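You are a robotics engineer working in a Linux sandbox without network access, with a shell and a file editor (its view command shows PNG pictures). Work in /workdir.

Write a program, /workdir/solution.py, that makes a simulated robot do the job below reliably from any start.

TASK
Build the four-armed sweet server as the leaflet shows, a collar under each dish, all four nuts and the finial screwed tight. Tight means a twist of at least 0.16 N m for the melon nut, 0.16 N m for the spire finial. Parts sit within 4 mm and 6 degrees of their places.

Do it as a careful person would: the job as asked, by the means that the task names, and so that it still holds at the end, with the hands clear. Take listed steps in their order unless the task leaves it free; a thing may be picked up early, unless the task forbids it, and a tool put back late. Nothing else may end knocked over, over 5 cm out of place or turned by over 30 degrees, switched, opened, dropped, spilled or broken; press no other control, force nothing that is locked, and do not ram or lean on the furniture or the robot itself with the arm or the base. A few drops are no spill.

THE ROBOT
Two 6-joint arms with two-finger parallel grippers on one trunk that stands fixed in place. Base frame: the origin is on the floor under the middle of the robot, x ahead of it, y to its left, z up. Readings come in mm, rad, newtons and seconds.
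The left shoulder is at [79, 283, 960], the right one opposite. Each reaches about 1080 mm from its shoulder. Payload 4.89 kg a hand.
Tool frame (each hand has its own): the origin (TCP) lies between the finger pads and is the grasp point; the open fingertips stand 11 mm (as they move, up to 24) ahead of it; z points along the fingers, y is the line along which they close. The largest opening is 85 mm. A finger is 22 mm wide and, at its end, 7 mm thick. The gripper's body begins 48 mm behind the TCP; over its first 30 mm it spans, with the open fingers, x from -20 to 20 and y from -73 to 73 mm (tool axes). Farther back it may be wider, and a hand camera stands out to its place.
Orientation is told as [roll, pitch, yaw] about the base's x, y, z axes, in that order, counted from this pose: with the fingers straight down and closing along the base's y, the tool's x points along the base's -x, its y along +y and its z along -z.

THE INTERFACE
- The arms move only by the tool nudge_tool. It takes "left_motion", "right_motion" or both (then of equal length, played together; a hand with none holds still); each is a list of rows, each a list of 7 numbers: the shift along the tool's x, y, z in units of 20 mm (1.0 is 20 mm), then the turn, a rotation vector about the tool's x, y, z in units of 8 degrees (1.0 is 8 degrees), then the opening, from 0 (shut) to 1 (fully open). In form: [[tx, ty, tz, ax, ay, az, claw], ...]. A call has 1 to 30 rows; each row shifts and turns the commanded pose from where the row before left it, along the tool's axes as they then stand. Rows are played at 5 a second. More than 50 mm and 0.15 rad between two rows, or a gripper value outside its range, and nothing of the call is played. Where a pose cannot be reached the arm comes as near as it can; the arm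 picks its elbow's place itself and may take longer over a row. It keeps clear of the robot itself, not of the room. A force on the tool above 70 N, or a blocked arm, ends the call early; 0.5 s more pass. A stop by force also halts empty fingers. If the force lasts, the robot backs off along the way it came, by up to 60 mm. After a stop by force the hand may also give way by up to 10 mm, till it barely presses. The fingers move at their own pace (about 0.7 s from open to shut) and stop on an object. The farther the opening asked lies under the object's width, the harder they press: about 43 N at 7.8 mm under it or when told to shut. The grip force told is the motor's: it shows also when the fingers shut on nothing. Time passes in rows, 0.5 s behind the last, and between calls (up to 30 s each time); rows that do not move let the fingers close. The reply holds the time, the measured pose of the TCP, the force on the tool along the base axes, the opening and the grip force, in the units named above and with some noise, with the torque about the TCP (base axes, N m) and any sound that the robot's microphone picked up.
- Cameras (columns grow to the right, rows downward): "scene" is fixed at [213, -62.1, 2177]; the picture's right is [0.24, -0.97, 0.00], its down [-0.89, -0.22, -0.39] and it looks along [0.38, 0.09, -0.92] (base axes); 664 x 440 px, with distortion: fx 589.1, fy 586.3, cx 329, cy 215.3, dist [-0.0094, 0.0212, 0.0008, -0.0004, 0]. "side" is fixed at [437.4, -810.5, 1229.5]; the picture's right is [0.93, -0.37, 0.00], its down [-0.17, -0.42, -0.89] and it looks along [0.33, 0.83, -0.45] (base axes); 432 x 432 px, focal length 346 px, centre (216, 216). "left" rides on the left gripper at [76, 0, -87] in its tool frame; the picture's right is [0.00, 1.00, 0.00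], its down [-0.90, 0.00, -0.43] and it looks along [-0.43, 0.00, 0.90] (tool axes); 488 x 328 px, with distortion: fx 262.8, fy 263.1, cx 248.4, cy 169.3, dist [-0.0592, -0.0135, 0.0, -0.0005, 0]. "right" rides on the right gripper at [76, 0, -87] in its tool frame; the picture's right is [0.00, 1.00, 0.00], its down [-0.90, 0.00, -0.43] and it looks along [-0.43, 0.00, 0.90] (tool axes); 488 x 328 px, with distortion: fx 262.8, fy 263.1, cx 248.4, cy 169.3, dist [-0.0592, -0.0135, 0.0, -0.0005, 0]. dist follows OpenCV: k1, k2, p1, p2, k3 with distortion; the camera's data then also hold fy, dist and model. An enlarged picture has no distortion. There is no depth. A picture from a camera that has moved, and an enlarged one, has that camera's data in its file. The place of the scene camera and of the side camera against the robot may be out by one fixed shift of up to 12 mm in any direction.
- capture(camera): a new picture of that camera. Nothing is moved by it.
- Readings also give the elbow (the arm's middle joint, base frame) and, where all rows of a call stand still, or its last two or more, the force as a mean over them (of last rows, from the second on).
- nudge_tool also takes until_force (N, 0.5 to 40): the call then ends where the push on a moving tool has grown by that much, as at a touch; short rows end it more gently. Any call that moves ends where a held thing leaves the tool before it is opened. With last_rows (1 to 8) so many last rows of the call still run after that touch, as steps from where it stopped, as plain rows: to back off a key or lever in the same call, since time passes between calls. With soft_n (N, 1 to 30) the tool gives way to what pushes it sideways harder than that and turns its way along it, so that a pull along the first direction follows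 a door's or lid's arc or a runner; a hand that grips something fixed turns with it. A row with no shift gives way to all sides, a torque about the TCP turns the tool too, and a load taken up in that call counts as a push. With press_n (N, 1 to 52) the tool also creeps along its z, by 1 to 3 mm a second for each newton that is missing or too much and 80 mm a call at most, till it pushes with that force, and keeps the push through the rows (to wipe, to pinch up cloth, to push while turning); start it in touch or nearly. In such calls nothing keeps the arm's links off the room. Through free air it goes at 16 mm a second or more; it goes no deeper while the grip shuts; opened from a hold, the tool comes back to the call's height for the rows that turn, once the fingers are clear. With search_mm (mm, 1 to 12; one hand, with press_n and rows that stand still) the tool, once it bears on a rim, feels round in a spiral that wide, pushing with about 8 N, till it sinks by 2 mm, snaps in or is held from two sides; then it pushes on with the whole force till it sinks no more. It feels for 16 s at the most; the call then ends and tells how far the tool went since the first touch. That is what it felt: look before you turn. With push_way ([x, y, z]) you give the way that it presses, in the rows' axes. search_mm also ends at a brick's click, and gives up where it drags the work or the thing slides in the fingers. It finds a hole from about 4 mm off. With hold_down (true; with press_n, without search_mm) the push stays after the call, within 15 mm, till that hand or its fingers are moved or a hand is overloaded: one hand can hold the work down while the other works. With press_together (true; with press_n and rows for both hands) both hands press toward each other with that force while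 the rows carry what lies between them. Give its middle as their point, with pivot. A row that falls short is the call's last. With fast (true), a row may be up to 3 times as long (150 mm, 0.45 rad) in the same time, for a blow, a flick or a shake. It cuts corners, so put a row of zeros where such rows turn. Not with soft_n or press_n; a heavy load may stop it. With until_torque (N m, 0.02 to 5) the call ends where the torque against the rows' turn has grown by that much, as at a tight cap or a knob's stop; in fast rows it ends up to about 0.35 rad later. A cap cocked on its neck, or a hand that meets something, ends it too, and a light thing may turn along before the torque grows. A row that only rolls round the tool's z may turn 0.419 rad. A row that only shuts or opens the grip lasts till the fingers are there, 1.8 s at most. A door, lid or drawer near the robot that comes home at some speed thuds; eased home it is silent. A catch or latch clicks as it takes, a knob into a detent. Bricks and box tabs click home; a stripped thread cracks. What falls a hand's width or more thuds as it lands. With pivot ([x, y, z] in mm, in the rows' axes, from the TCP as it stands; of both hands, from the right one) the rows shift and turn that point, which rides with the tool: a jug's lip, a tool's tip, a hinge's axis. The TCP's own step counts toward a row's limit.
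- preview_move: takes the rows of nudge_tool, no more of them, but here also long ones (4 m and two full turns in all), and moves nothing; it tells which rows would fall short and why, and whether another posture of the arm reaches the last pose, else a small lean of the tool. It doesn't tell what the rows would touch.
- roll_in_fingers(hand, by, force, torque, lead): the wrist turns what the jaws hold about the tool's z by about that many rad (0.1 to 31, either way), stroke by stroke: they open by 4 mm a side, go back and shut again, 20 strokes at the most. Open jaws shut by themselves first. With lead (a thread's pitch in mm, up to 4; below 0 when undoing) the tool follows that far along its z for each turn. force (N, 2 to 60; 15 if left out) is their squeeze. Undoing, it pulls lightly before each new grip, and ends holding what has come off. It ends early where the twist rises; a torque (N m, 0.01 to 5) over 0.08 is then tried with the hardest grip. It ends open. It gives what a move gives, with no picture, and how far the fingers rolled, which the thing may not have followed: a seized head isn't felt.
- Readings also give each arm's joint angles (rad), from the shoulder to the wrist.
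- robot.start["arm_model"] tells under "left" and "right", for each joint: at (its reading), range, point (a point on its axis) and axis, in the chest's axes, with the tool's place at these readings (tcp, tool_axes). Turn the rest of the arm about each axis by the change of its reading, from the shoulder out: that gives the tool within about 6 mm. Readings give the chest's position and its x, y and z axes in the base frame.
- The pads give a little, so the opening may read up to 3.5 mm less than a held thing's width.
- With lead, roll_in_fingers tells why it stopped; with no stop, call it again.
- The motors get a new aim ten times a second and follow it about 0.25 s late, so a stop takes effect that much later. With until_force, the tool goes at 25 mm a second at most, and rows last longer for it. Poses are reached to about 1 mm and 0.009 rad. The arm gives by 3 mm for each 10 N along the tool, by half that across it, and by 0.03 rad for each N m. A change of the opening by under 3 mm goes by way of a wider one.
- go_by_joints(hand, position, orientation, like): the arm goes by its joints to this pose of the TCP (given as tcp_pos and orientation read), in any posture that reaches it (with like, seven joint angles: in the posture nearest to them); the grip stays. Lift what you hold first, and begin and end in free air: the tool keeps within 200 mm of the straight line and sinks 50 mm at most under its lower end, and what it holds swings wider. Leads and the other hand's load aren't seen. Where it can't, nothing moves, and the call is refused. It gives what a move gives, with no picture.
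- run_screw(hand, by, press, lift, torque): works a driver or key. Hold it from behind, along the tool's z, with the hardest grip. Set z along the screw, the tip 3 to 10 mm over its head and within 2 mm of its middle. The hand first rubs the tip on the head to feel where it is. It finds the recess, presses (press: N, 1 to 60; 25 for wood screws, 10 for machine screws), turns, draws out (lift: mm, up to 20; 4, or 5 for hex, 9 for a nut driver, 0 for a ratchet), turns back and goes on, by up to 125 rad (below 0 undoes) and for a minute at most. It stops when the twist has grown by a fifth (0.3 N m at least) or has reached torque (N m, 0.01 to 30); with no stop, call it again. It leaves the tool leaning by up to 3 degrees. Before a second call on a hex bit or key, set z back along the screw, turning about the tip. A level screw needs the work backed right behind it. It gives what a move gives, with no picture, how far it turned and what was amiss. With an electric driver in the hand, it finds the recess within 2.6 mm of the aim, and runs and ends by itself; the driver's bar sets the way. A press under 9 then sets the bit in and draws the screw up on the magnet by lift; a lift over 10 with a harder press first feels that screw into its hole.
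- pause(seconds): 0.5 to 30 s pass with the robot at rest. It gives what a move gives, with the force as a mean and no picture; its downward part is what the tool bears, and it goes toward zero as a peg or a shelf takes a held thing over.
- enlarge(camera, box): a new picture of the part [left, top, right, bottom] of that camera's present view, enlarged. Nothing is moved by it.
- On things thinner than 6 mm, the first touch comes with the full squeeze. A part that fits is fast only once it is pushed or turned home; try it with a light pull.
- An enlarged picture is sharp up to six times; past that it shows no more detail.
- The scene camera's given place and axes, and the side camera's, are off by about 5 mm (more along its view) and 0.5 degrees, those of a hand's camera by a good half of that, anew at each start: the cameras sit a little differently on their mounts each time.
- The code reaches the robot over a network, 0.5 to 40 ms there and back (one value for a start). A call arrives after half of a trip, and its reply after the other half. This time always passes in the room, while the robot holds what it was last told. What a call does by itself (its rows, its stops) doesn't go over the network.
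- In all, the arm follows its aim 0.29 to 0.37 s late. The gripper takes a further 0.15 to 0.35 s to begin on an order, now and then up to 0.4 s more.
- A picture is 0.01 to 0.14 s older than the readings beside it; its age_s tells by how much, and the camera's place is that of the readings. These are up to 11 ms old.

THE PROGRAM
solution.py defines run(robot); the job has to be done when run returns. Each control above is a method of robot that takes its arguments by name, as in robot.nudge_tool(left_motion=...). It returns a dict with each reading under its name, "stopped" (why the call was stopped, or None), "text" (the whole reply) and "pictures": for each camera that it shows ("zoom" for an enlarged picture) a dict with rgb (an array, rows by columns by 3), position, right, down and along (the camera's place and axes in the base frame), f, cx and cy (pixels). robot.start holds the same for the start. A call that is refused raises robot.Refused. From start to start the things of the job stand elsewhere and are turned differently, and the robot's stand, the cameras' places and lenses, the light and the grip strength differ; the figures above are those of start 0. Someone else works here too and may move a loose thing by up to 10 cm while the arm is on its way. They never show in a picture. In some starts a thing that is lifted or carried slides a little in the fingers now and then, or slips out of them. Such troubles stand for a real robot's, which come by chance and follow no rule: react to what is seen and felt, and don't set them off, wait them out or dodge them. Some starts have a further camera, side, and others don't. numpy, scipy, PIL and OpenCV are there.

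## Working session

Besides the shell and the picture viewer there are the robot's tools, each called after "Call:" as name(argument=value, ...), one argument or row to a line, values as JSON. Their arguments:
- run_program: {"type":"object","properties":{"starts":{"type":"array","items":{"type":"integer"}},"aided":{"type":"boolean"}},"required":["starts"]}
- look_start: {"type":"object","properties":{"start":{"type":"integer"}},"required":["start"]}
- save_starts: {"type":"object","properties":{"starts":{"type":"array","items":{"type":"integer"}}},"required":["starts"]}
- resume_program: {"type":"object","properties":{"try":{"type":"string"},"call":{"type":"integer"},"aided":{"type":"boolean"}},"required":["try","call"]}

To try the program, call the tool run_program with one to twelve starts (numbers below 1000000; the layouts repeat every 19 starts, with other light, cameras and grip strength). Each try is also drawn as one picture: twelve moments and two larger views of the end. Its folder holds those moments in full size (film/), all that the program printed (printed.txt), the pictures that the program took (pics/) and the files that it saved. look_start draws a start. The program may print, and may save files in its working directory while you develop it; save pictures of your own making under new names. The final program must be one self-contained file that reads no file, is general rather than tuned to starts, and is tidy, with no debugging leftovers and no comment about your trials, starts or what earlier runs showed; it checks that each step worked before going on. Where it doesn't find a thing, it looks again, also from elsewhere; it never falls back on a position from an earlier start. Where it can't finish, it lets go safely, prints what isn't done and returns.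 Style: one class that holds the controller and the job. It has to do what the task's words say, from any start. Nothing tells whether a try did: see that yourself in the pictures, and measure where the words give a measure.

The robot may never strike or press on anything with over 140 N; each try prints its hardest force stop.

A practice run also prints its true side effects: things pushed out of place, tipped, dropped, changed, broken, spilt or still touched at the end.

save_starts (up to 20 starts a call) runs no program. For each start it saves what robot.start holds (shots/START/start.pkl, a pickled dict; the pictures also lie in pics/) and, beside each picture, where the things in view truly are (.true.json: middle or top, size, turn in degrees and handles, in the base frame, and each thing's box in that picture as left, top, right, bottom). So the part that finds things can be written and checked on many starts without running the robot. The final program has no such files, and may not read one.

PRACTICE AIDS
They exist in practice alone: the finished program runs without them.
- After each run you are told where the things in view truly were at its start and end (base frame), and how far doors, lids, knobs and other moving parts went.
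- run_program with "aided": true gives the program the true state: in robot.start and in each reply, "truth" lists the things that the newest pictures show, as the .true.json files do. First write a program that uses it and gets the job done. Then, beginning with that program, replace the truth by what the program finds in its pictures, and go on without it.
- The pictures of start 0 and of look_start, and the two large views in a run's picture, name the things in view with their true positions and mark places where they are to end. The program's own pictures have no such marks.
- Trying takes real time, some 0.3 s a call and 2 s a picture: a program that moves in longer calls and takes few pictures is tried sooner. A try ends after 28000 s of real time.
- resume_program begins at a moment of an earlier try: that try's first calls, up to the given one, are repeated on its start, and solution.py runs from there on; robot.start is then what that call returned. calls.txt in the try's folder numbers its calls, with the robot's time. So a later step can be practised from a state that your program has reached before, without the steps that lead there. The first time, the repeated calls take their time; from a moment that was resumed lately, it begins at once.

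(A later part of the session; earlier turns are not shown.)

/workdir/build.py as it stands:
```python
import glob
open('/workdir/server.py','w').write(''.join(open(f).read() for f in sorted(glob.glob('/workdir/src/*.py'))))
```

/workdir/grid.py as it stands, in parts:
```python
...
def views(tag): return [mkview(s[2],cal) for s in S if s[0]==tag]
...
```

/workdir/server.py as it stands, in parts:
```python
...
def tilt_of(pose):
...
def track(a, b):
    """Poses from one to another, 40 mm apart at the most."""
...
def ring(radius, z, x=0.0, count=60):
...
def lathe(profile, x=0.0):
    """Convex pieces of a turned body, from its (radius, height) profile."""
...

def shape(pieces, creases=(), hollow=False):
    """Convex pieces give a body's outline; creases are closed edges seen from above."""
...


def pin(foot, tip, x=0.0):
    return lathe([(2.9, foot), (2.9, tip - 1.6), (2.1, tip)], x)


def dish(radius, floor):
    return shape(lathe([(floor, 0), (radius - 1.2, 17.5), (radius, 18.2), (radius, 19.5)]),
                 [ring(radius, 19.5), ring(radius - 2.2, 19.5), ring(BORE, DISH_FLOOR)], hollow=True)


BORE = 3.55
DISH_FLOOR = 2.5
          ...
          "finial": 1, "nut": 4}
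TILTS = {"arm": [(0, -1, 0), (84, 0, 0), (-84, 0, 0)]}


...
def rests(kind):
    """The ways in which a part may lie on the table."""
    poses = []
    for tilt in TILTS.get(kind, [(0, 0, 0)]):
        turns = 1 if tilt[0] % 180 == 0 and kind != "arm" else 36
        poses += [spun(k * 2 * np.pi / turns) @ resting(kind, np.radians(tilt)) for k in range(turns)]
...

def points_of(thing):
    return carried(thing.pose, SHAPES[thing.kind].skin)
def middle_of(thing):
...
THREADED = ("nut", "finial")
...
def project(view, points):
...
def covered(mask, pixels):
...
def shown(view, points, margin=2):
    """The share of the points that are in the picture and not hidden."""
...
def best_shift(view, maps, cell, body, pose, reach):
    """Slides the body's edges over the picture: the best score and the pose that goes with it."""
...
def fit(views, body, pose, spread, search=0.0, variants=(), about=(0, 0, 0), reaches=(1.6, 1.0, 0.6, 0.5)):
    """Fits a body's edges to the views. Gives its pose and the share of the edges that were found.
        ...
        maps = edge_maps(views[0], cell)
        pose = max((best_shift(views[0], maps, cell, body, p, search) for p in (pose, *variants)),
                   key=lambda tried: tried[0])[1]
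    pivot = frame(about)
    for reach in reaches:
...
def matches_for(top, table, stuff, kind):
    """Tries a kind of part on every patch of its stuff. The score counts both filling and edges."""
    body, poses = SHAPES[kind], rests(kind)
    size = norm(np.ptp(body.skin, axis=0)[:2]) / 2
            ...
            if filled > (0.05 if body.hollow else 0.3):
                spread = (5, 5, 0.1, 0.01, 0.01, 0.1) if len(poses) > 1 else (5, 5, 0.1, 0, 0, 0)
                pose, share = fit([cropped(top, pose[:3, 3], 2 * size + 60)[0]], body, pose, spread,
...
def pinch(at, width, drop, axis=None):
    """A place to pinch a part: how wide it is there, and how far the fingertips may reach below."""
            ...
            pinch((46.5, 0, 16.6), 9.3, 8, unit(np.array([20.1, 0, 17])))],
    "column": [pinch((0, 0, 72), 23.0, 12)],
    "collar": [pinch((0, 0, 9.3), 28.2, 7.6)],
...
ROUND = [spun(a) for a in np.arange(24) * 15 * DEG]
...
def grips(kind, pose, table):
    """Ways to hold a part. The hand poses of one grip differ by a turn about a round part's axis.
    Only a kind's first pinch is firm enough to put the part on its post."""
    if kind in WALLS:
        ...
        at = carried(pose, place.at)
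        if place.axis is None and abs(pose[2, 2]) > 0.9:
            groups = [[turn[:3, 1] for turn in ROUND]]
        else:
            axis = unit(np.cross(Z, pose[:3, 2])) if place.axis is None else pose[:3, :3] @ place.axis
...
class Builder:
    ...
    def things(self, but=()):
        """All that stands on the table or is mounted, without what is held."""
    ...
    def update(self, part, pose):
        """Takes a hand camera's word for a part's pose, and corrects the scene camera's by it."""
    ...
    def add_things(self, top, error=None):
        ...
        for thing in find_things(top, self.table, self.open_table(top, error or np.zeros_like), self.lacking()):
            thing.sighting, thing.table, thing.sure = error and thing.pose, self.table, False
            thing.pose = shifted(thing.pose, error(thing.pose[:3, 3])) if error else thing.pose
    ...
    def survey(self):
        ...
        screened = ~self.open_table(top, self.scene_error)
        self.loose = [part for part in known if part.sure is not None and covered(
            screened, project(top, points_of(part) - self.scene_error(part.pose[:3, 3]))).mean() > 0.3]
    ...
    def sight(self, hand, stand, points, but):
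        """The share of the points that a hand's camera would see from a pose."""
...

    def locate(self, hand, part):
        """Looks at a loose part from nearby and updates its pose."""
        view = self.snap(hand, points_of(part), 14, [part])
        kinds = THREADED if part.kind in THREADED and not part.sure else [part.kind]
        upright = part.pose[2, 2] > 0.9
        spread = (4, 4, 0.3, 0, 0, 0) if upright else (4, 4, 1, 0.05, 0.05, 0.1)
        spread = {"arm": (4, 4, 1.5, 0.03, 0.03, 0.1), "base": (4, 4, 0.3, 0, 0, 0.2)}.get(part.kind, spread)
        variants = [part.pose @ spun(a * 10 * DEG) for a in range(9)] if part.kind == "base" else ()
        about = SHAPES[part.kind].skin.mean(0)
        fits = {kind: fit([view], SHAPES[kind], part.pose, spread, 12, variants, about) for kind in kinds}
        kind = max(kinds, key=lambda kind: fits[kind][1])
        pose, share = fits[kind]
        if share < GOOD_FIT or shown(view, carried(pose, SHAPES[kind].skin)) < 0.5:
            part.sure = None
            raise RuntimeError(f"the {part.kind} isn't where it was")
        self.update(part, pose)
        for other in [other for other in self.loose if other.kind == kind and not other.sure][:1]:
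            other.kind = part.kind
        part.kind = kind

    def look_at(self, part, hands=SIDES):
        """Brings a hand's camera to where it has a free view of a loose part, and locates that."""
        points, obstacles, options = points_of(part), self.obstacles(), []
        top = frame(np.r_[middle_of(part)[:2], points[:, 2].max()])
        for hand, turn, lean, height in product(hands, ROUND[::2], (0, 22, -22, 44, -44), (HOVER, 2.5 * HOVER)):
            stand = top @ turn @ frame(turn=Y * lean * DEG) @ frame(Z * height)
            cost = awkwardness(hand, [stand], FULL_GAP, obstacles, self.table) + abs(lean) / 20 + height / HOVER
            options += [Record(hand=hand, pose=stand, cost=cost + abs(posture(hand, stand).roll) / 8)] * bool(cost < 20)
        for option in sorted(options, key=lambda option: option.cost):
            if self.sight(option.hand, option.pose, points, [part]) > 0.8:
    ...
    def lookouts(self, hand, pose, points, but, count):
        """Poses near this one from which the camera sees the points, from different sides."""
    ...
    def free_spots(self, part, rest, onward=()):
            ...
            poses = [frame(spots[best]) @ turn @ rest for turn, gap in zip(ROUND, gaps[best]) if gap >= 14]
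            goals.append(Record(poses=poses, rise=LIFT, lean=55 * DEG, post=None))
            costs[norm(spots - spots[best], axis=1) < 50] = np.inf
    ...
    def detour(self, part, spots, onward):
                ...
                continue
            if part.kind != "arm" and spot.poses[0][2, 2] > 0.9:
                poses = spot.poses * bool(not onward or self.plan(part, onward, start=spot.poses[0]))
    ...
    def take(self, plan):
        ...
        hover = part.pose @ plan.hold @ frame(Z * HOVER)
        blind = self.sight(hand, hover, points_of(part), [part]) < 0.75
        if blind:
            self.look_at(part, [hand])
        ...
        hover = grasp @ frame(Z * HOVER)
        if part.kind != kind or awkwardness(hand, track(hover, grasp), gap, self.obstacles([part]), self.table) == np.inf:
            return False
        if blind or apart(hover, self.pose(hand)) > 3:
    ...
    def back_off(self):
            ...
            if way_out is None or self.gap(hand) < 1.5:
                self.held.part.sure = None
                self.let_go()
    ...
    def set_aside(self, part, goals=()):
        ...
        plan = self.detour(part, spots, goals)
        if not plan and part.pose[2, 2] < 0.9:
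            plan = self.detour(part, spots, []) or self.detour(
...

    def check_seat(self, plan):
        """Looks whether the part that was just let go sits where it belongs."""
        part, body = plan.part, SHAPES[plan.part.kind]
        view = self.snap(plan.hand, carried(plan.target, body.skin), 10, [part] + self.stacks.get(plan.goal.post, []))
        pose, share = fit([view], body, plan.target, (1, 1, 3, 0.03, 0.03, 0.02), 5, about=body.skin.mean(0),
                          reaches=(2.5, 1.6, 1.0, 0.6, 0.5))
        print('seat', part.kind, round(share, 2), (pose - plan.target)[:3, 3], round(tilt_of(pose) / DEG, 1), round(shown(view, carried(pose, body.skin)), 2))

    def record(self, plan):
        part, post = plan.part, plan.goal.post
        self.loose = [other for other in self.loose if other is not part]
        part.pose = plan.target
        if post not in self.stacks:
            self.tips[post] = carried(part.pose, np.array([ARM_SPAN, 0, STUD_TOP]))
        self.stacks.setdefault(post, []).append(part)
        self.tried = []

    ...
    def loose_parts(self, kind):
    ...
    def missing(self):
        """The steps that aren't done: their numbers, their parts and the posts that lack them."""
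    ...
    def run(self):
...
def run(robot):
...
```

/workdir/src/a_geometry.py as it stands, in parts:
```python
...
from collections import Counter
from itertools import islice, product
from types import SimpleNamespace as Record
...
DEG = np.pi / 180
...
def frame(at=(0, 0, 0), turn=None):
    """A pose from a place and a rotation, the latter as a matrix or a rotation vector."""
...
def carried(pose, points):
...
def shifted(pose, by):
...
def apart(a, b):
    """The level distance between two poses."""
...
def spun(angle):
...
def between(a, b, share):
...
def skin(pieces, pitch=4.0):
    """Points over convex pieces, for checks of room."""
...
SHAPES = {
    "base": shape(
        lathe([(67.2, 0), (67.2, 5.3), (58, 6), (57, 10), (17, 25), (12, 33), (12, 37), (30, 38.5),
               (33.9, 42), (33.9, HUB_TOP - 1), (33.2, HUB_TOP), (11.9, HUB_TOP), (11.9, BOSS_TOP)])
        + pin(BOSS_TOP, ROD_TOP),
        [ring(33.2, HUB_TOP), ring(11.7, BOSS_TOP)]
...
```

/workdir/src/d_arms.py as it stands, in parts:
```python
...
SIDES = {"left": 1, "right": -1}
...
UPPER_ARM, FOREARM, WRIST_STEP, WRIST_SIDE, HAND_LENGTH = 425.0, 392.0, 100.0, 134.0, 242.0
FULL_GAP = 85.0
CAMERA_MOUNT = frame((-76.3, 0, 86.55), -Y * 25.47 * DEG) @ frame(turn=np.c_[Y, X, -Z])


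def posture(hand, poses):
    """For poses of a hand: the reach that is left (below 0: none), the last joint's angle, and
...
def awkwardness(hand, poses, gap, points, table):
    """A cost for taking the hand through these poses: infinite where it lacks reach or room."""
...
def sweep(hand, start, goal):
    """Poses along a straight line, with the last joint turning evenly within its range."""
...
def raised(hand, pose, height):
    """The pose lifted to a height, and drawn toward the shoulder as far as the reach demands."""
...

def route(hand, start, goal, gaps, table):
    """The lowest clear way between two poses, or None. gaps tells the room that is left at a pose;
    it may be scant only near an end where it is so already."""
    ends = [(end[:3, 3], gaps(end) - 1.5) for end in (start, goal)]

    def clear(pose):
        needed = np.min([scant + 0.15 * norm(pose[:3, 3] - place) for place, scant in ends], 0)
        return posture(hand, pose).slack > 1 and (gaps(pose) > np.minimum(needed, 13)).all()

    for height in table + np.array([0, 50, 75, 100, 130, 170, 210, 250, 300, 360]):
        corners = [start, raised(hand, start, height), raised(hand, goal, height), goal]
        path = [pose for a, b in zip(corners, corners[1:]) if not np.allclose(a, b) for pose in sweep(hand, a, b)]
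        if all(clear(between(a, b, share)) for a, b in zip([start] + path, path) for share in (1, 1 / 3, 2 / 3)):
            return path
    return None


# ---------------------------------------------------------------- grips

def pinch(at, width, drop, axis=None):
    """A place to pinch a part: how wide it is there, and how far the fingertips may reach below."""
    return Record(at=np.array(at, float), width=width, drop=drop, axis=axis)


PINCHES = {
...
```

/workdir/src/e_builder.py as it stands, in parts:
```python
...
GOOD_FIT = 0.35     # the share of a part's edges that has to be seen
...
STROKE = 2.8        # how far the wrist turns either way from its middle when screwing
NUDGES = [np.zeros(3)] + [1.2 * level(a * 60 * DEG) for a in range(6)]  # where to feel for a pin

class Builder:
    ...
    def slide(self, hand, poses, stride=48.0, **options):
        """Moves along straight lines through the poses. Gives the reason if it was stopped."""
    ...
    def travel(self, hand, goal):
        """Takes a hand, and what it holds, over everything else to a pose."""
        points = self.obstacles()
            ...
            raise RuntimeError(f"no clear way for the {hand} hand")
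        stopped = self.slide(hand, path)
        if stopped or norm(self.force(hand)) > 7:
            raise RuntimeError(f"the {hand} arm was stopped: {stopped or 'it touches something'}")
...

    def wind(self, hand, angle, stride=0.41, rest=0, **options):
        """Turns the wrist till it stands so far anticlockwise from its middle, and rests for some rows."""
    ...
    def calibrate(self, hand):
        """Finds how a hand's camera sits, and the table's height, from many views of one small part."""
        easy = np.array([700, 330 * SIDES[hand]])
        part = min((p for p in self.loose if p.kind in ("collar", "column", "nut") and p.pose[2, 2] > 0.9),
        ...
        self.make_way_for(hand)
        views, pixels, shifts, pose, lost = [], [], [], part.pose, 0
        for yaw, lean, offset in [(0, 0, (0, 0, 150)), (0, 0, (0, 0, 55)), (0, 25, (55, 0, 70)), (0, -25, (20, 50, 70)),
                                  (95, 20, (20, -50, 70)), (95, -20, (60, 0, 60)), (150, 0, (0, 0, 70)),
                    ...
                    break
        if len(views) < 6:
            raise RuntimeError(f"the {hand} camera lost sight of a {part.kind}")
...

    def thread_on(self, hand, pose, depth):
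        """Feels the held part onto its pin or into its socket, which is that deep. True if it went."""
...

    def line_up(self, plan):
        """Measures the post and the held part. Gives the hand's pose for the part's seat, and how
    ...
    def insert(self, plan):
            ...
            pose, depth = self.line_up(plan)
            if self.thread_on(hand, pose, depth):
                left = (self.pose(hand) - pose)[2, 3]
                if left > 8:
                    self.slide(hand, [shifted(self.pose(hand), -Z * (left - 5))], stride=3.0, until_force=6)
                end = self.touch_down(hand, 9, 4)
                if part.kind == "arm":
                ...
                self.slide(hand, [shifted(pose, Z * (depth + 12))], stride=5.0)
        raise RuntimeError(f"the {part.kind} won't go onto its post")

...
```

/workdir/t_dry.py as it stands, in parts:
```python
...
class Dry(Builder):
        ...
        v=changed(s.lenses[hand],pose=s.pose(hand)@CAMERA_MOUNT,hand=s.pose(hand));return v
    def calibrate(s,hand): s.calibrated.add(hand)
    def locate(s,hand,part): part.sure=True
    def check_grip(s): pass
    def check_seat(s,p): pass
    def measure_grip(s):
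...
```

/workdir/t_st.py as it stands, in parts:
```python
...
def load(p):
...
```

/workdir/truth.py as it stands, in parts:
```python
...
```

```bash
cd /workdir && cat > ed.py <<'E'
class Ed:
    def __init__(s,p): s.p=p;s.s=open(p).read()
    def rep(s,a,b,n=1):
        assert s.s.count(a)==n,(s.s.count(a),a)
        s.s=s.s.replace(a,b);return s
    def cut(s,a,b,new):
        i=s.s.index(a);j=s.s.index(b,i+1) if b else len(s.s);s.s=s.s[:i]+new+s.s[j:];return s
    def __enter__(s): return s
    def __exit__(s,t,*a):
        if t is None: open(s.p,'w').write(s.s)
E
python - <<'E'
from ed import Ed
with Ed('src/d_arms.py') as e:
    e.cut('def route(hand','# ---------------------------------------------------------------- grips','''def route(hand, start, goal, gaps, table):
    """The lowest way between two poses that has ample room, or else the roomiest; None if there is no way.
    It comes as poses, each with the room on the stretch before it. gaps tells the room that is left at a
    pose. Scant room doesn't count near an end where it is so already."""
    ends = [(end[:3, 3], gaps(end) - 1.5) for end in (start, goal)]

    def leeway(pose):
        left, scant = gaps(pose), np.min([own + 0.15 * norm(pose[:3, 3] - place) for place, own in ends], 0)
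        return left[left < scant].min(initial=AMPLE) if posture(hand, pose).slack > 1 else 0

    best, needed = None, 2.5
    for height in table + np.array([0, 50, 75, 100, 130, 170, 210, 250, 300, 360]):
        corners = [start, raised(hand, start, height), raised(hand, goal, height), goal]
        path = [pose for a, b in zip(corners, corners[1:]) if not np.allclose(a, b) for pose in sweep(hand, a, b)]
        rooms = (min(leeway(between(a, b, k / 3)) for k in (1, 2, 3)) for a, b in zip([start] + path, path))
        rooms = list(takewhile(lambda left: left >= needed, rooms))
        if len(rooms) == len(path):
            best, needed = list(zip(path, rooms)), min(min(rooms) + 2, AMPLE)
            if min(rooms) >= AMPLE:
                break
    return best


''')
    e.rep("FULL_GAP = 85.0\n","FULL_GAP = 85.0\nAMPLE = 13.0        # room enough to pass at speed\n")
    e.rep("if not np.allclose(a, b) for pose in sweep(hand, a, b)]","if not np.allclose(a, b) for pose in sweep(hand, a, b)] or [goal]")
    e.rep("        path = [pose for a, b in zip(corners, corners[1:]) if not np.allclose(a, b) for pose in sweep(hand, a, b)] or [goal]","        legs = [(a, b) for a, b in zip(corners, corners[1:]) if not np.allclose(a, b)]\n        path = [pose for leg in legs for pose in sweep(hand, *leg)] or [goal]")
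with Ed('src/a_geometry.py') as e:
    e.rep("import islice, product","import groupby, islice, product, takewhile")
with Ed('src/e_builder.py') as e:
    e.cut('''        stopped = self.slide(hand, path)
''','    def wind(','''        for tight, steps in groupby(path, lambda step: step[1] < AMPLE):
            poses = [pose for pose, _ in steps]
            stopped = self.slide(hand, poses, **({"until_force": 8} if tight else {}))
            if stopped or norm(self.force(hand)) > 7:
                raise RuntimeError(f"the {hand} arm was stopped: {stopped or 'it touches something'}")
            self.go(hand, poses[-1])

''')
    e.rep('''over everything else to a pose."""''','''over everything else to a pose; slowly where room is scant."""''')
    e.cut('    def thread_on(','    def line_up(','''    def give_way(self, hand, pose):
        """The pose, moved along any clear sideways push on the hand."""
        push = self.force(hand) * (1, 1, 0)
        return shifted(pose, 0.25 * push) if norm(push) > 2 else pose

    def thread_on(self, hand, pose, depth):
        """Feels the held part onto its pin or into its socket, which is that deep. True if it went."""
        for offset in NUDGES:
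            aim, sunk = self.settle(hand, shifted(pose, offset + Z * (depth + 2))), 3
            free = self.force(hand)[2]
            for _ in range(6):
                self.go(hand, shifted(aim, -Z * sunk))
                last, aim = aim, self.give_way(hand, aim)
                if self.force(hand)[2] - free < 3:
                    sunk += 2
                elif aim is last:
                    break
                if sunk > 7:
                    return True
        self.go(hand, shifted(pose, Z * (depth + 12)))
        return False

    def push_home(self, plan, pose):
        """Lowers the held part along its post. True if it comes to bear at its seat."""
        hand = plan.hand
        left = (self.pose(hand) - pose)[2, 3]
        if left > 8:
            self.slide(hand, [shifted(self.pose(hand), -Z * (left - 5))], stride=3.0, until_force=6)
        for force in (4, 7, 10):
            self.touch_down(hand, max((self.pose(hand) - pose)[2, 3], 0) + 4, force)
            if plan.part.kind == "arm":
                self.measure_grip()
            height = (self.pose(hand) @ self.held.grip - plan.target)[2, 3]
            print('home', force, round(height, 1), self.force(hand))
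            if height < 2:
                return height > -3.5
            self.go(hand, self.give_way(hand, self.pose(hand)))
        return False

''')
    e.cut('''            if self.thread_on(hand, pose, depth):
''','''        raise RuntimeError(f"the {part.kind} won't go onto its post")''','''            if self.thread_on(hand, pose, depth):
                if self.push_home(plan, pose):
                    return self.let_go()
                self.slide(hand, [shifted(self.pose(hand), Z * (self.held.way_out - self.pose(hand)[2, 3]))], stride=5.0)
''')
    e.cut('''        easy = np.array([700, 330 * SIDES[hand]])''','''        views, pixels, shifts, pose, lost''','''        obstacles, easy = self.obstacles(), frame((700, 330 * SIDES[hand], 0))

        def stands(part):
            top = frame(part.pose[:3, 3] + Z * SHAPES[part.kind].skin[:, 2].max())
            poses = [top @ spun(yaw * DEG) @ frame(turn=Y * lean * DEG) @ frame(offset) for yaw, lean, offset in SURVEY]
            return [pose for pose in poses if awkwardness(hand, [pose], FULL_GAP, obstacles, self.table) < 3]

        part = min((part for part in self.loose if part.kind in ("collar", "column", "nut") and part.pose[2, 2] > 0.9),
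                   key=lambda part: apart(part.pose, easy) / 150 + 2 * (part.kind != "collar") - len(stands(part))
                   + self.doubt(part.pose))
        body, top = SHAPES[part.kind], Z * SHAPES[part.kind].skin[:, 2].max()
        self.tried.append(part.pose)
        self.make_way_for(hand)
''')
    e.cut('''        for yaw, lean, offset in [(0, 0, (0, 0, 150))''','''        if len(views) < 6:''','''        for stand in stands(part):
            self.travel(hand, shifted(stand, (pose - part.pose)[:3, 3]))
            search = 6 if views else 28
            view = self.snap(hand, carried(pose, body.skin), search + 3, [part])
            seen, share = fit([view], body, pose, (5, 5, 1, 0, 0, 0), search, about=top)
            if share > GOOD_FIT:
                pose = shifted(seen, Z * (pose - seen)[2, 3])
                views.append(view)
                shifts.append((self.pose(hand) - view.hand)[:3, 3])
                pixels.append(project(view, carried(seen, top)))
            elif (lost := lost + 1) > 1:
                break
''')
    e.rep('''NUDGES = ''','''# Where a hand stands to see one part from many sides: yaw and lean in degrees, then the offset.
CIRCUIT = [(0, 0, (0, 0, 150)), (0, 0, (0, 0, 55)), (0, 25, (55, 0, 70)), (0, -25, (20, 50, 70)),
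           (95, 20, (20, -50, 70)), (95, -20, (60, 0, 60)), (150, 0, (0, 0, 70)),
           (-95, 20, (20, 50, 70)), (-95, -20, (0, 0, 120)), (-150, 0, (50, -40, 60))]
NUDGES = ''').rep("in SURVEY]","in CIRCUIT]")
E
python build.py; sed -i 's/    def calibrate(s,hand): s.calibrated.add(hand)/    def calibrate(s,hand):\n        t,L=s.table,[(p,p.pose) for p in s.loose];Builder.calibrate(s,hand);s.table=t;s.camera_errors[hand]=np.eye(4)\n        for p,q in L: p.pose=q/' t_dry.py
time (seq 0 18 | OMP_NUM_THREADS=1 xargs -P2 -n1 python t_dry.py > /tmp/dry.txt 2>&1 &  sleep 570; cut -c1-330 /tmp/dry.txt)
```

```text
1 ok cpu90 calls 465 rows2102 shifts 7 
0 ok cpu95 calls 473 rows2158 shifts 8 
3 ok cpu54 calls 384 rows1671 shifts 2 
2 ok cpu82 calls 441 rows2033 shifts 4 
4 ok cpu77 calls 404 rows1686 shifts 3 
5 ok cpu76 calls 406 rows1802 shifts 3 
7 ok cpu90 calls 447 rows2006 shifts 6 
6 ok cpu118 calls 478 rows2168 shifts 8 
9 ok cpu54 calls 381 rows1759 shifts 1 
8 ok cpu80 calls 433 rows1985 shifts 5 
10 FAIL cpu81 calls 202 rows1104 shifts 5 >smallR27 >armR30 >collaR0 >slide >armR7 !!mount>take>take>look_at:no hand can look at the collar !!mount>take>take>look_at:no hand can look at the collar !!mount>take>take>look_at:no hand can look at the collar !!mount>take>take>look_at:no hand can look at the collar
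11 ok cpu82 calls 406 rows1786 shifts 3 
12 ok cpu75 calls 409 rows1746 shifts 3 
real	9m30.018s
user	0m0.005s
sys	0m0.006s
```

```bash
cd /workdir; cut -c1-330 /tmp/dry.txt | tail -n +14; pgrep -af t_dry | head; grep -n "def look_at" -A16 src/e_builder.py
```

```text
13 ok cpu71 calls 410 rows1792 shifts 3 
14 ok cpu83 calls 428 rows1923 shifts 5 
15 ok cpu122 calls 472 rows2204 shifts 8 
16 ok cpu107 calls 450 rows2009 shifts 5 
17 ok cpu90 calls 425 rows1984 shifts 3 
18 ok cpu76 calls 414 rows1801 shifts 4 
310:    def look_at(self, part, hands=SIDES):
311-        """Brings a hand's camera to where it has a free view of a loose part, and locates that."""
312-        points, obstacles, options = points_of(part), self.obstacles(), []
313-        top = frame(np.r_[middle_of(part)[:2], points[:, 2].max()])
314-        for hand, turn, lean, height in product(hands, ROUND[::2], (0, 22, -22, 44, -44), (HOVER, 2.5 * HOVER)):
315-            stand = top @ turn @ frame(turn=Y * lean * DEG) @ frame(Z * height)
316-            cost = awkwardness(hand, [stand], FULL_GAP, obstacles, self.table) + abs(lean) / 20 + height / HOVER
317-            options += [Record(hand=hand, pose=stand, cost=cost + abs(posture(hand, stand).roll) / 8)] * bool(cost < 20)
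318-        for option in sorted(options, key=lambda option: option.cost):
319-            if self.sight(option.hand, option.pose, points, [part]) > 0.8:
320-                self.make_way_for(option.hand)
321-                self.travel(option.hand, option.pose)
322-                return self.locate(option.hand, part)
323-        raise RuntimeError(f"no hand can look at the {part.kind}")
324-
325-    def measure_grip(self):
326-        """Finds how the held part sits between the fingers."""
```

```bash
cd /workdir
cat > /tmp/t.py <<'E'
import sys;sys.path.insert(0,'/workdir')
from t_dry import *
b=Dry(10);r=b.robot;vars(b).update(pickle.load(open('/tmp/dry10.pkl','rb')));print(b.site[:2,3],b.log[-4:])
for part in b.loose_parts('collar'):
    points,obstacles=points_of(part),b.obstacles();top=frame(np.r_[middle_of(part)[:2],points[:,2].max()]);o=[]
    for hand,turn,lean,height in product(SIDES,ROUND[::2],(0,22,-22,44,-44),(60,150)):
        stand=top@turn@frame(turn=Y*lean*DEG)@frame(Z*height);c=awkwardness(hand,[stand],85,obstacles,740)
        if c<20: o.append((round(b.sight(hand,stand,points,[part]),2),hand[0],lean,height))
    print(part.pose[:2,3],len(o),sorted(o)[-3:],sorted(x for x in o if x[1]=='r')[-2:])
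E
python /tmp/t.py
```

```text
[658.33 -60.  ] ['armR7', 'columR0', 'collaR0', '!!mount>take>take>look_at:no hand can look at the collar']
[ 800.41 -296.7 ] 111 [(np.float64(1.0), 'r', 44, 150), (np.float64(1.0), 'r', 44, 150), (np.float64(1.0), 'r', 44, 150)] [(np.float64(1.0), 'r', 44, 150), (np.float64(1.0), 'r', 44, 150)]
[885.83 203.65] 84 [(np.float64(1.0), 'r', 44, 150), (np.float64(1.0), 'r', 44, 150), (np.float64(1.0), 'r', 44, 150)] [(np.float64(1.0), 'r', 44, 150), (np.float64(1.0), 'r', 44, 150)]
[780.25 165.99] 123 [(np.float64(1.0), 'r', 44, 150), (np.float64(1.0), 'r', 44, 150), (np.float64(1.0), 'r', 44, 150)] [(np.float64(1.0), 'r', 44, 150), (np.float64(1.0), 'r', 44, 150)]
[ 688.17 -237.68] 135 [(np.float64(1.0), 'r', 44, 150), (np.float64(1.0), 'r', 44, 150), (np.float64(1.0), 'r', 44, 150)] [(np.float64(1.0), 'r', 44, 150), (np.float64(1.0), 'r', 44, 150)]
[795.33  24.03] 122 [(np.float64(0.0), 'r', 44, 150), (np.float64(0.0), 'r', 44, 150), (np.float64(0.0), 'r', 44, 150)] [(np.float64(0.0), 'r', 44, 150), (np.float64(0.0), 'r', 44, 150)]
```

```bash
cd /workdir && cat >> /tmp/t.py <<'E'
print([(t.kind,t.pose[:3,3].round()) for t in b.things() if apart(t.pose,part.pose)<110])
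E
python /tmp/t.py | tail -1; python - <<'E'
import pickle
from truth import truth
e,lf,F=pickle.load(open('shots/10/found.pkl','rb'));print([(f.kind,f.pose[:2,3].round().tolist(),round(f.score,2)) for f in F if abs(f.pose[0,3]-795)<90 and abs(f.pose[1,3]-24)<90])
print([(t['name'],t['centre']) for t in truth(10) if 'collar' in t['name'] or 'dish' in t['name']])
E
```

```text
[('small dish', array([795.,  22., 740.])), ('collar', array([795.,  24., 740.]))]
[('small dish', [799.0, 24.0], 1.63)]
[('large sweet dish', [707.0, -719.0, 750.0]), ('leaf collar', [685.0, -221.0, 745.0]), ('leaf collar', [774.0, 183.0, 745.0]), ('leaf collar', [791.0, -55.0, 745.0]), ('leaf collar', [797.0, -278.0, 745.0]), ('leaf collar', [879.0, 222.0, 745.0]), ('small sweet dish', [645.0, -40.0, 750.0]), ('small sweet dish', [672.0, 315.0, 750.0]), ('small sweet dish', [790.0, 40.0, 750.0]), ('small sweet dish', [940.0, 35.0, 750.0])]
```

```bash
cd /workdir && python - <<'E'
from ed import Ed
with Ed('src/a_geometry.py') as e:
    e.cut('def shape(','def pin(','''def shape(pieces, creases=(), floor=()):
    """Convex pieces give a body's outline; creases are closed edges seen from above. A hollow body has a floor."""
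    points = skin([*pieces, *floor])
    return Record(pieces=pieces, creases=list(creases), hollow=bool(floor), skin=points, tree=cKDTree(points))


''')
    e.rep("ring(BORE, DISH_FLOOR)], hollow=True)","ring(BORE, DISH_FLOOR)],\n                 lathe([(BORE, DISH_FLOOR), (floor, DISH_FLOOR)]))")
    e.rep('''TILTS = {"arm": [(0, -1, 0), (84, 0, 0), (-84, 0, 0)]}
''','''# How parts stand and, after that, how they lie: rotation vectors in degrees.
TILTS = {"arm": [(0, -1, 0), (84, 0, 0), (-84, 0, 0)], "column": [(0, 0, 0), (101.4, 0, 0)],
         "nut": [(0, 0, 0), (90, 0, 0)], "finial": [(0, 0, 0), (90, 0, 0)]}
''')
    e.rep("turns = 1 if tilt[0] % 180 == 0 and kind != \"arm\" else 36","turns = 36 if any(tilt) else 1")
    e.rep('"""The ways in which a part may lie on the table."""','"""The ways in which a part may rest on the table, the first of them upright."""')
    e.rep('''def points_of(thing):''','''def upright(pose):
    return pose[2, 2] > 0.9


def points_of(thing):''')
with Ed('src/b_vision.py') as e:
    e.cut('''        pose = max((best_shift(''','''    pivot = frame(about)''','''        _, pose, prior = max(((*best_shift(views[0], maps, cell, body, p, search), p) for p in (pose, *variants)),
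                             key=lambda tried: tried[0])
''')
with Ed('src/c_survey.py') as e:
    e.rep("body, poses = SHAPES[kind], rests(kind)","body, poses = SHAPES[kind], rests(kind)[:1 if kind in THREADED else None]")
    e.rep("if len(poses) > 1 else (5, 5, 0.1, 0, 0, 0)","if tilt_of(pose) > 0 else (5, 5, 0.1, 0, 0, 0)")
with Ed('src/d_arms.py') as e:
    e.rep('''"column": [pinch((0, 0, 72), 23.0, 12)],''','''"column": [pinch((0, 0, 72), 23.0, 12), pinch((0, 0, 27), 28.0, 12)],''')
    e.rep('''        if place.axis is None and abs(pose[2, 2]) > 0.9:
            groups = [[turn[:3, 1] for turn in ROUND]]
''','''        if kind == "column" and upright(pose) == bool(rank):
            continue
        if place.axis is None and upright(pose):
            groups = [[turn[:3, 1] for turn in ROUND]]
''')
    e.rep('''enough to put the part on its post."""''','''enough to put the part on its post. A lying column is held by its belly."""''')
with Ed('src/e_builder.py') as e:
    e.cut('    def locate(self','    def look_at(','''    def locate(self, hand, part):
        """Looks at a loose part from nearby and updates its pose. Only from here can a nut be told
        from the finial, and one that stands from one that lies."""
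        view = self.snap(hand, points_of(part), 14, [part])

        def attempt(kind, pose, *variants):
            spread = (4, 4, 0.3, 0, 0, 0) if upright(pose) else (4, 4, 1, 0.05, 0.05, 0.1)
            spread = {"arm": (4, 4, 1.5, 0.03, 0.03, 0.1), "base": (4, 4, 0.3, 0, 0, 0.2)}.get(kind, spread)
            pose, share = fit([view], SHAPES[kind], pose, spread, 12, variants, SHAPES[kind].skin.mean(0))
            return Record(kind=kind, pose=pose, share=share)

        kinds = THREADED if part.kind in THREADED and not part.sure else [part.kind]
        turns = [part.pose @ spun(a * 10 * DEG) for a in range(1, 9)] * (part.kind == "base")
        seen = [attempt(kind, part.pose, *turns) for kind in kinds]
        if len(kinds) > 1 and max(one.share for one in seen) < 0.75:
            place = np.r_[middle_of(part)[:2], self.table]
            seen += [attempt(kind, *(shifted(rest, place) for rest in rests(kind)[1:])) for kind in kinds]
        best = max(seen, key=lambda one: one.share + 0.08 * upright(one.pose))
        if best.share < GOOD_FIT or shown(view, points_of(best)) < 0.5:
            part.lost = True
            raise RuntimeError(f"the {part.kind} isn't where it was")
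        if upright(best.pose) != upright(part.pose):
            part.sighting = None
        self.update(part, best.pose)
        for other in [other for other in self.loose if other.kind == best.kind and not other.sure][:1]:
            other.kind = part.kind
        part.kind = best.kind

''')
    e.rep("thing.sighting, thing.table, thing.sure = error and thing.pose, self.table, False","thing.sighting, thing.table, thing.sure, thing.lost = error and thing.pose, self.table, False, False")
    e.rep("if part.sure is not None and covered(","if not part.lost and covered(")
    e.rep("self.held.part.sure = None","self.held.part.lost = True")
    e.rep('and part.pose[2, 2] > 0.9),','and upright(part.pose)),')
    e.rep('spot.poses[0][2, 2] > 0.9:','upright(spot.poses[0]):')
    e.rep('if not plan and part.pose[2, 2] < 0.9:','if not plan and not upright(part.pose):')
    e.rep("lean=55 * DEG, post=None","lean=58 * DEG, post=None")
    e.rep('''        blind = self.sight(hand, hover, points_of(part), [part]) < 0.75
''','''        blind, before = self.sight(hand, hover, points_of(part), [part]) < 0.75, part.pose
''')
    e.rep('''        if part.kind != kind or awkwardness(hand, track(hover, grasp), gap, self.obstacles([part]), self.table) == np.inf:
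''','''        if (part.kind != kind or upright(part.pose) != upright(before)
                or awkwardness(hand, track(hover, grasp), gap, self.obstacles([part]), self.table) == np.inf):
''')
    e.cut('    def check_seat(','    def record(','''    def check_seat(self, plan):
        """Looks whether the part that was just let go sits where it belongs; in doubt, from elsewhere too."""
        hand, part, body = plan.hand, plan.part, SHAPES[plan.part.kind]
        points, stack = carried(plan.target, body.skin), [part] + self.stacks.get(plan.goal.post, [])
        for look in range(3):
            if look:
                self.travel(hand, self.lookouts(hand, self.pose(hand), points, stack, look)[0])
            pose, share = fit([self.snap(hand, points, 10, stack)], body, plan.target, (1, 1, 3, 0.03, 0.03, 0.02), 5,
                              about=body.skin.mean(0), reaches=(2.5, 1.6, 1.0, 0.6, 0.5))
            print('seat', part.kind, round(share, 2), (pose - plan.target)[:3, 3], round(tilt_of(pose) / DEG, 1))
            if share > GOOD_FIT and norm((pose - plan.target)[:3, 3]) < 3.5 and tilt_of(pose) < 6 * DEG:
                return
        part.lost = True
        raise RuntimeError(f"the {part.kind} doesn't sit where it belongs")

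''')
E
python build.py; python -m pyflakes server.py 2>&1 | head; cat > /tmp/t.py <<'E'
import sys;sys.path.insert(0,'/workdir')
from t_dry import *
class D(Dry):
    def survey(s):
        f=s.first;Dry.survey(s)
        if f:
            for k in('column','finial','nut'):
                p=s.loose_parts(k)[0];p.pose=shifted(rests(k)[1+s.rng.integers(36)],p.pose[:3,3])
    def locate(s,h,p): p.sure=True
for n in map(int,sys.argv[1:]):
    t=time.process_time();b=D(n)
    try: b.run()
    except SystemExit: pass
    print(n,'FAIL' if b.missing() else 'ok','cpu%.0f'%(time.process_time()-t),' '.join(l for l in b.log if l[0] in '>!R'),flush=True)
E
export OMP_NUM_THREADS=1; (python /tmp/t.py 3 10 & python /tmp/t.py 4 11; wait) | cut -c1-420
```

```text
python3.13: No module named pyflakes
Still running in the background as job /tmp/bash_jobs.1000/a703b1d0b972 (pid 5564).
```

```bash
cat /tmp/bash_jobs.1000/a703b1d0b972/stdout | tail -60; cat /tmp/bash_jobs.1000/a703b1d0b972/rc; ps aux | grep python | head; cat /tmp/t.py
```

```text
python3.13: No module named pyflakes
4 FAIL cpu489 >slide >armR22 >columR46 !!mount:no nut can be brought to the server !!mount:no nut can be brought to the server !!mount:no nut can be brought to the server !!mount:no nut can be brought to the server
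3 FAIL cpu625 >slide >armR30 >columR46 !!mount:no nut can be brought to the server !!mount:no nut can be brought to the server !!mount:no nut can be brought to the server !!mount:no nut can be brought to the server
11 FAIL cpu407 >smallR27 >collaL0 >slide >columR46 !!mount:no nut can be brought to the server !!mount:no nut can be brought to the server !!mount:no nut can be brought to the server !!mount:no nut can be brought to the server
10 FAIL cpu520 >smallR27 >armR30 >collaR7 >slide >armR7 >columR46 !!mount:no nut can be brought to the server !!mount:no nut can be brought to the server !!mount:no nut can be brought to the server !!mount:no nut can be brought to the server
0
agent     5703  0.0  0.0   4320  2660 ?        S    03:21   0:00 grep python
import sys;sys.path.insert(0,'/workdir')
from t_dry import *
class D(Dry):
    def survey(s):
        f=s.first;Dry.survey(s)
        if f:
            for k in('column','finial','nut'):
                p=s.loose_parts(k)[0];p.pose=shifted(rests(k)[1+s.rng.integers(36)],p.pose[:3,3])
    def locate(s,h,p): p.sure=True
for n in map(int,sys.argv[1:]):
    t=time.process_time();b=D(n)
    try: b.run()
    except SystemExit: pass
    print(n,'FAIL' if b.missing() else 'ok','cpu%.0f'%(time.process_time()-t),' '.join(l for l in b.log if l[0] in '>!R'),flush=True)
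```

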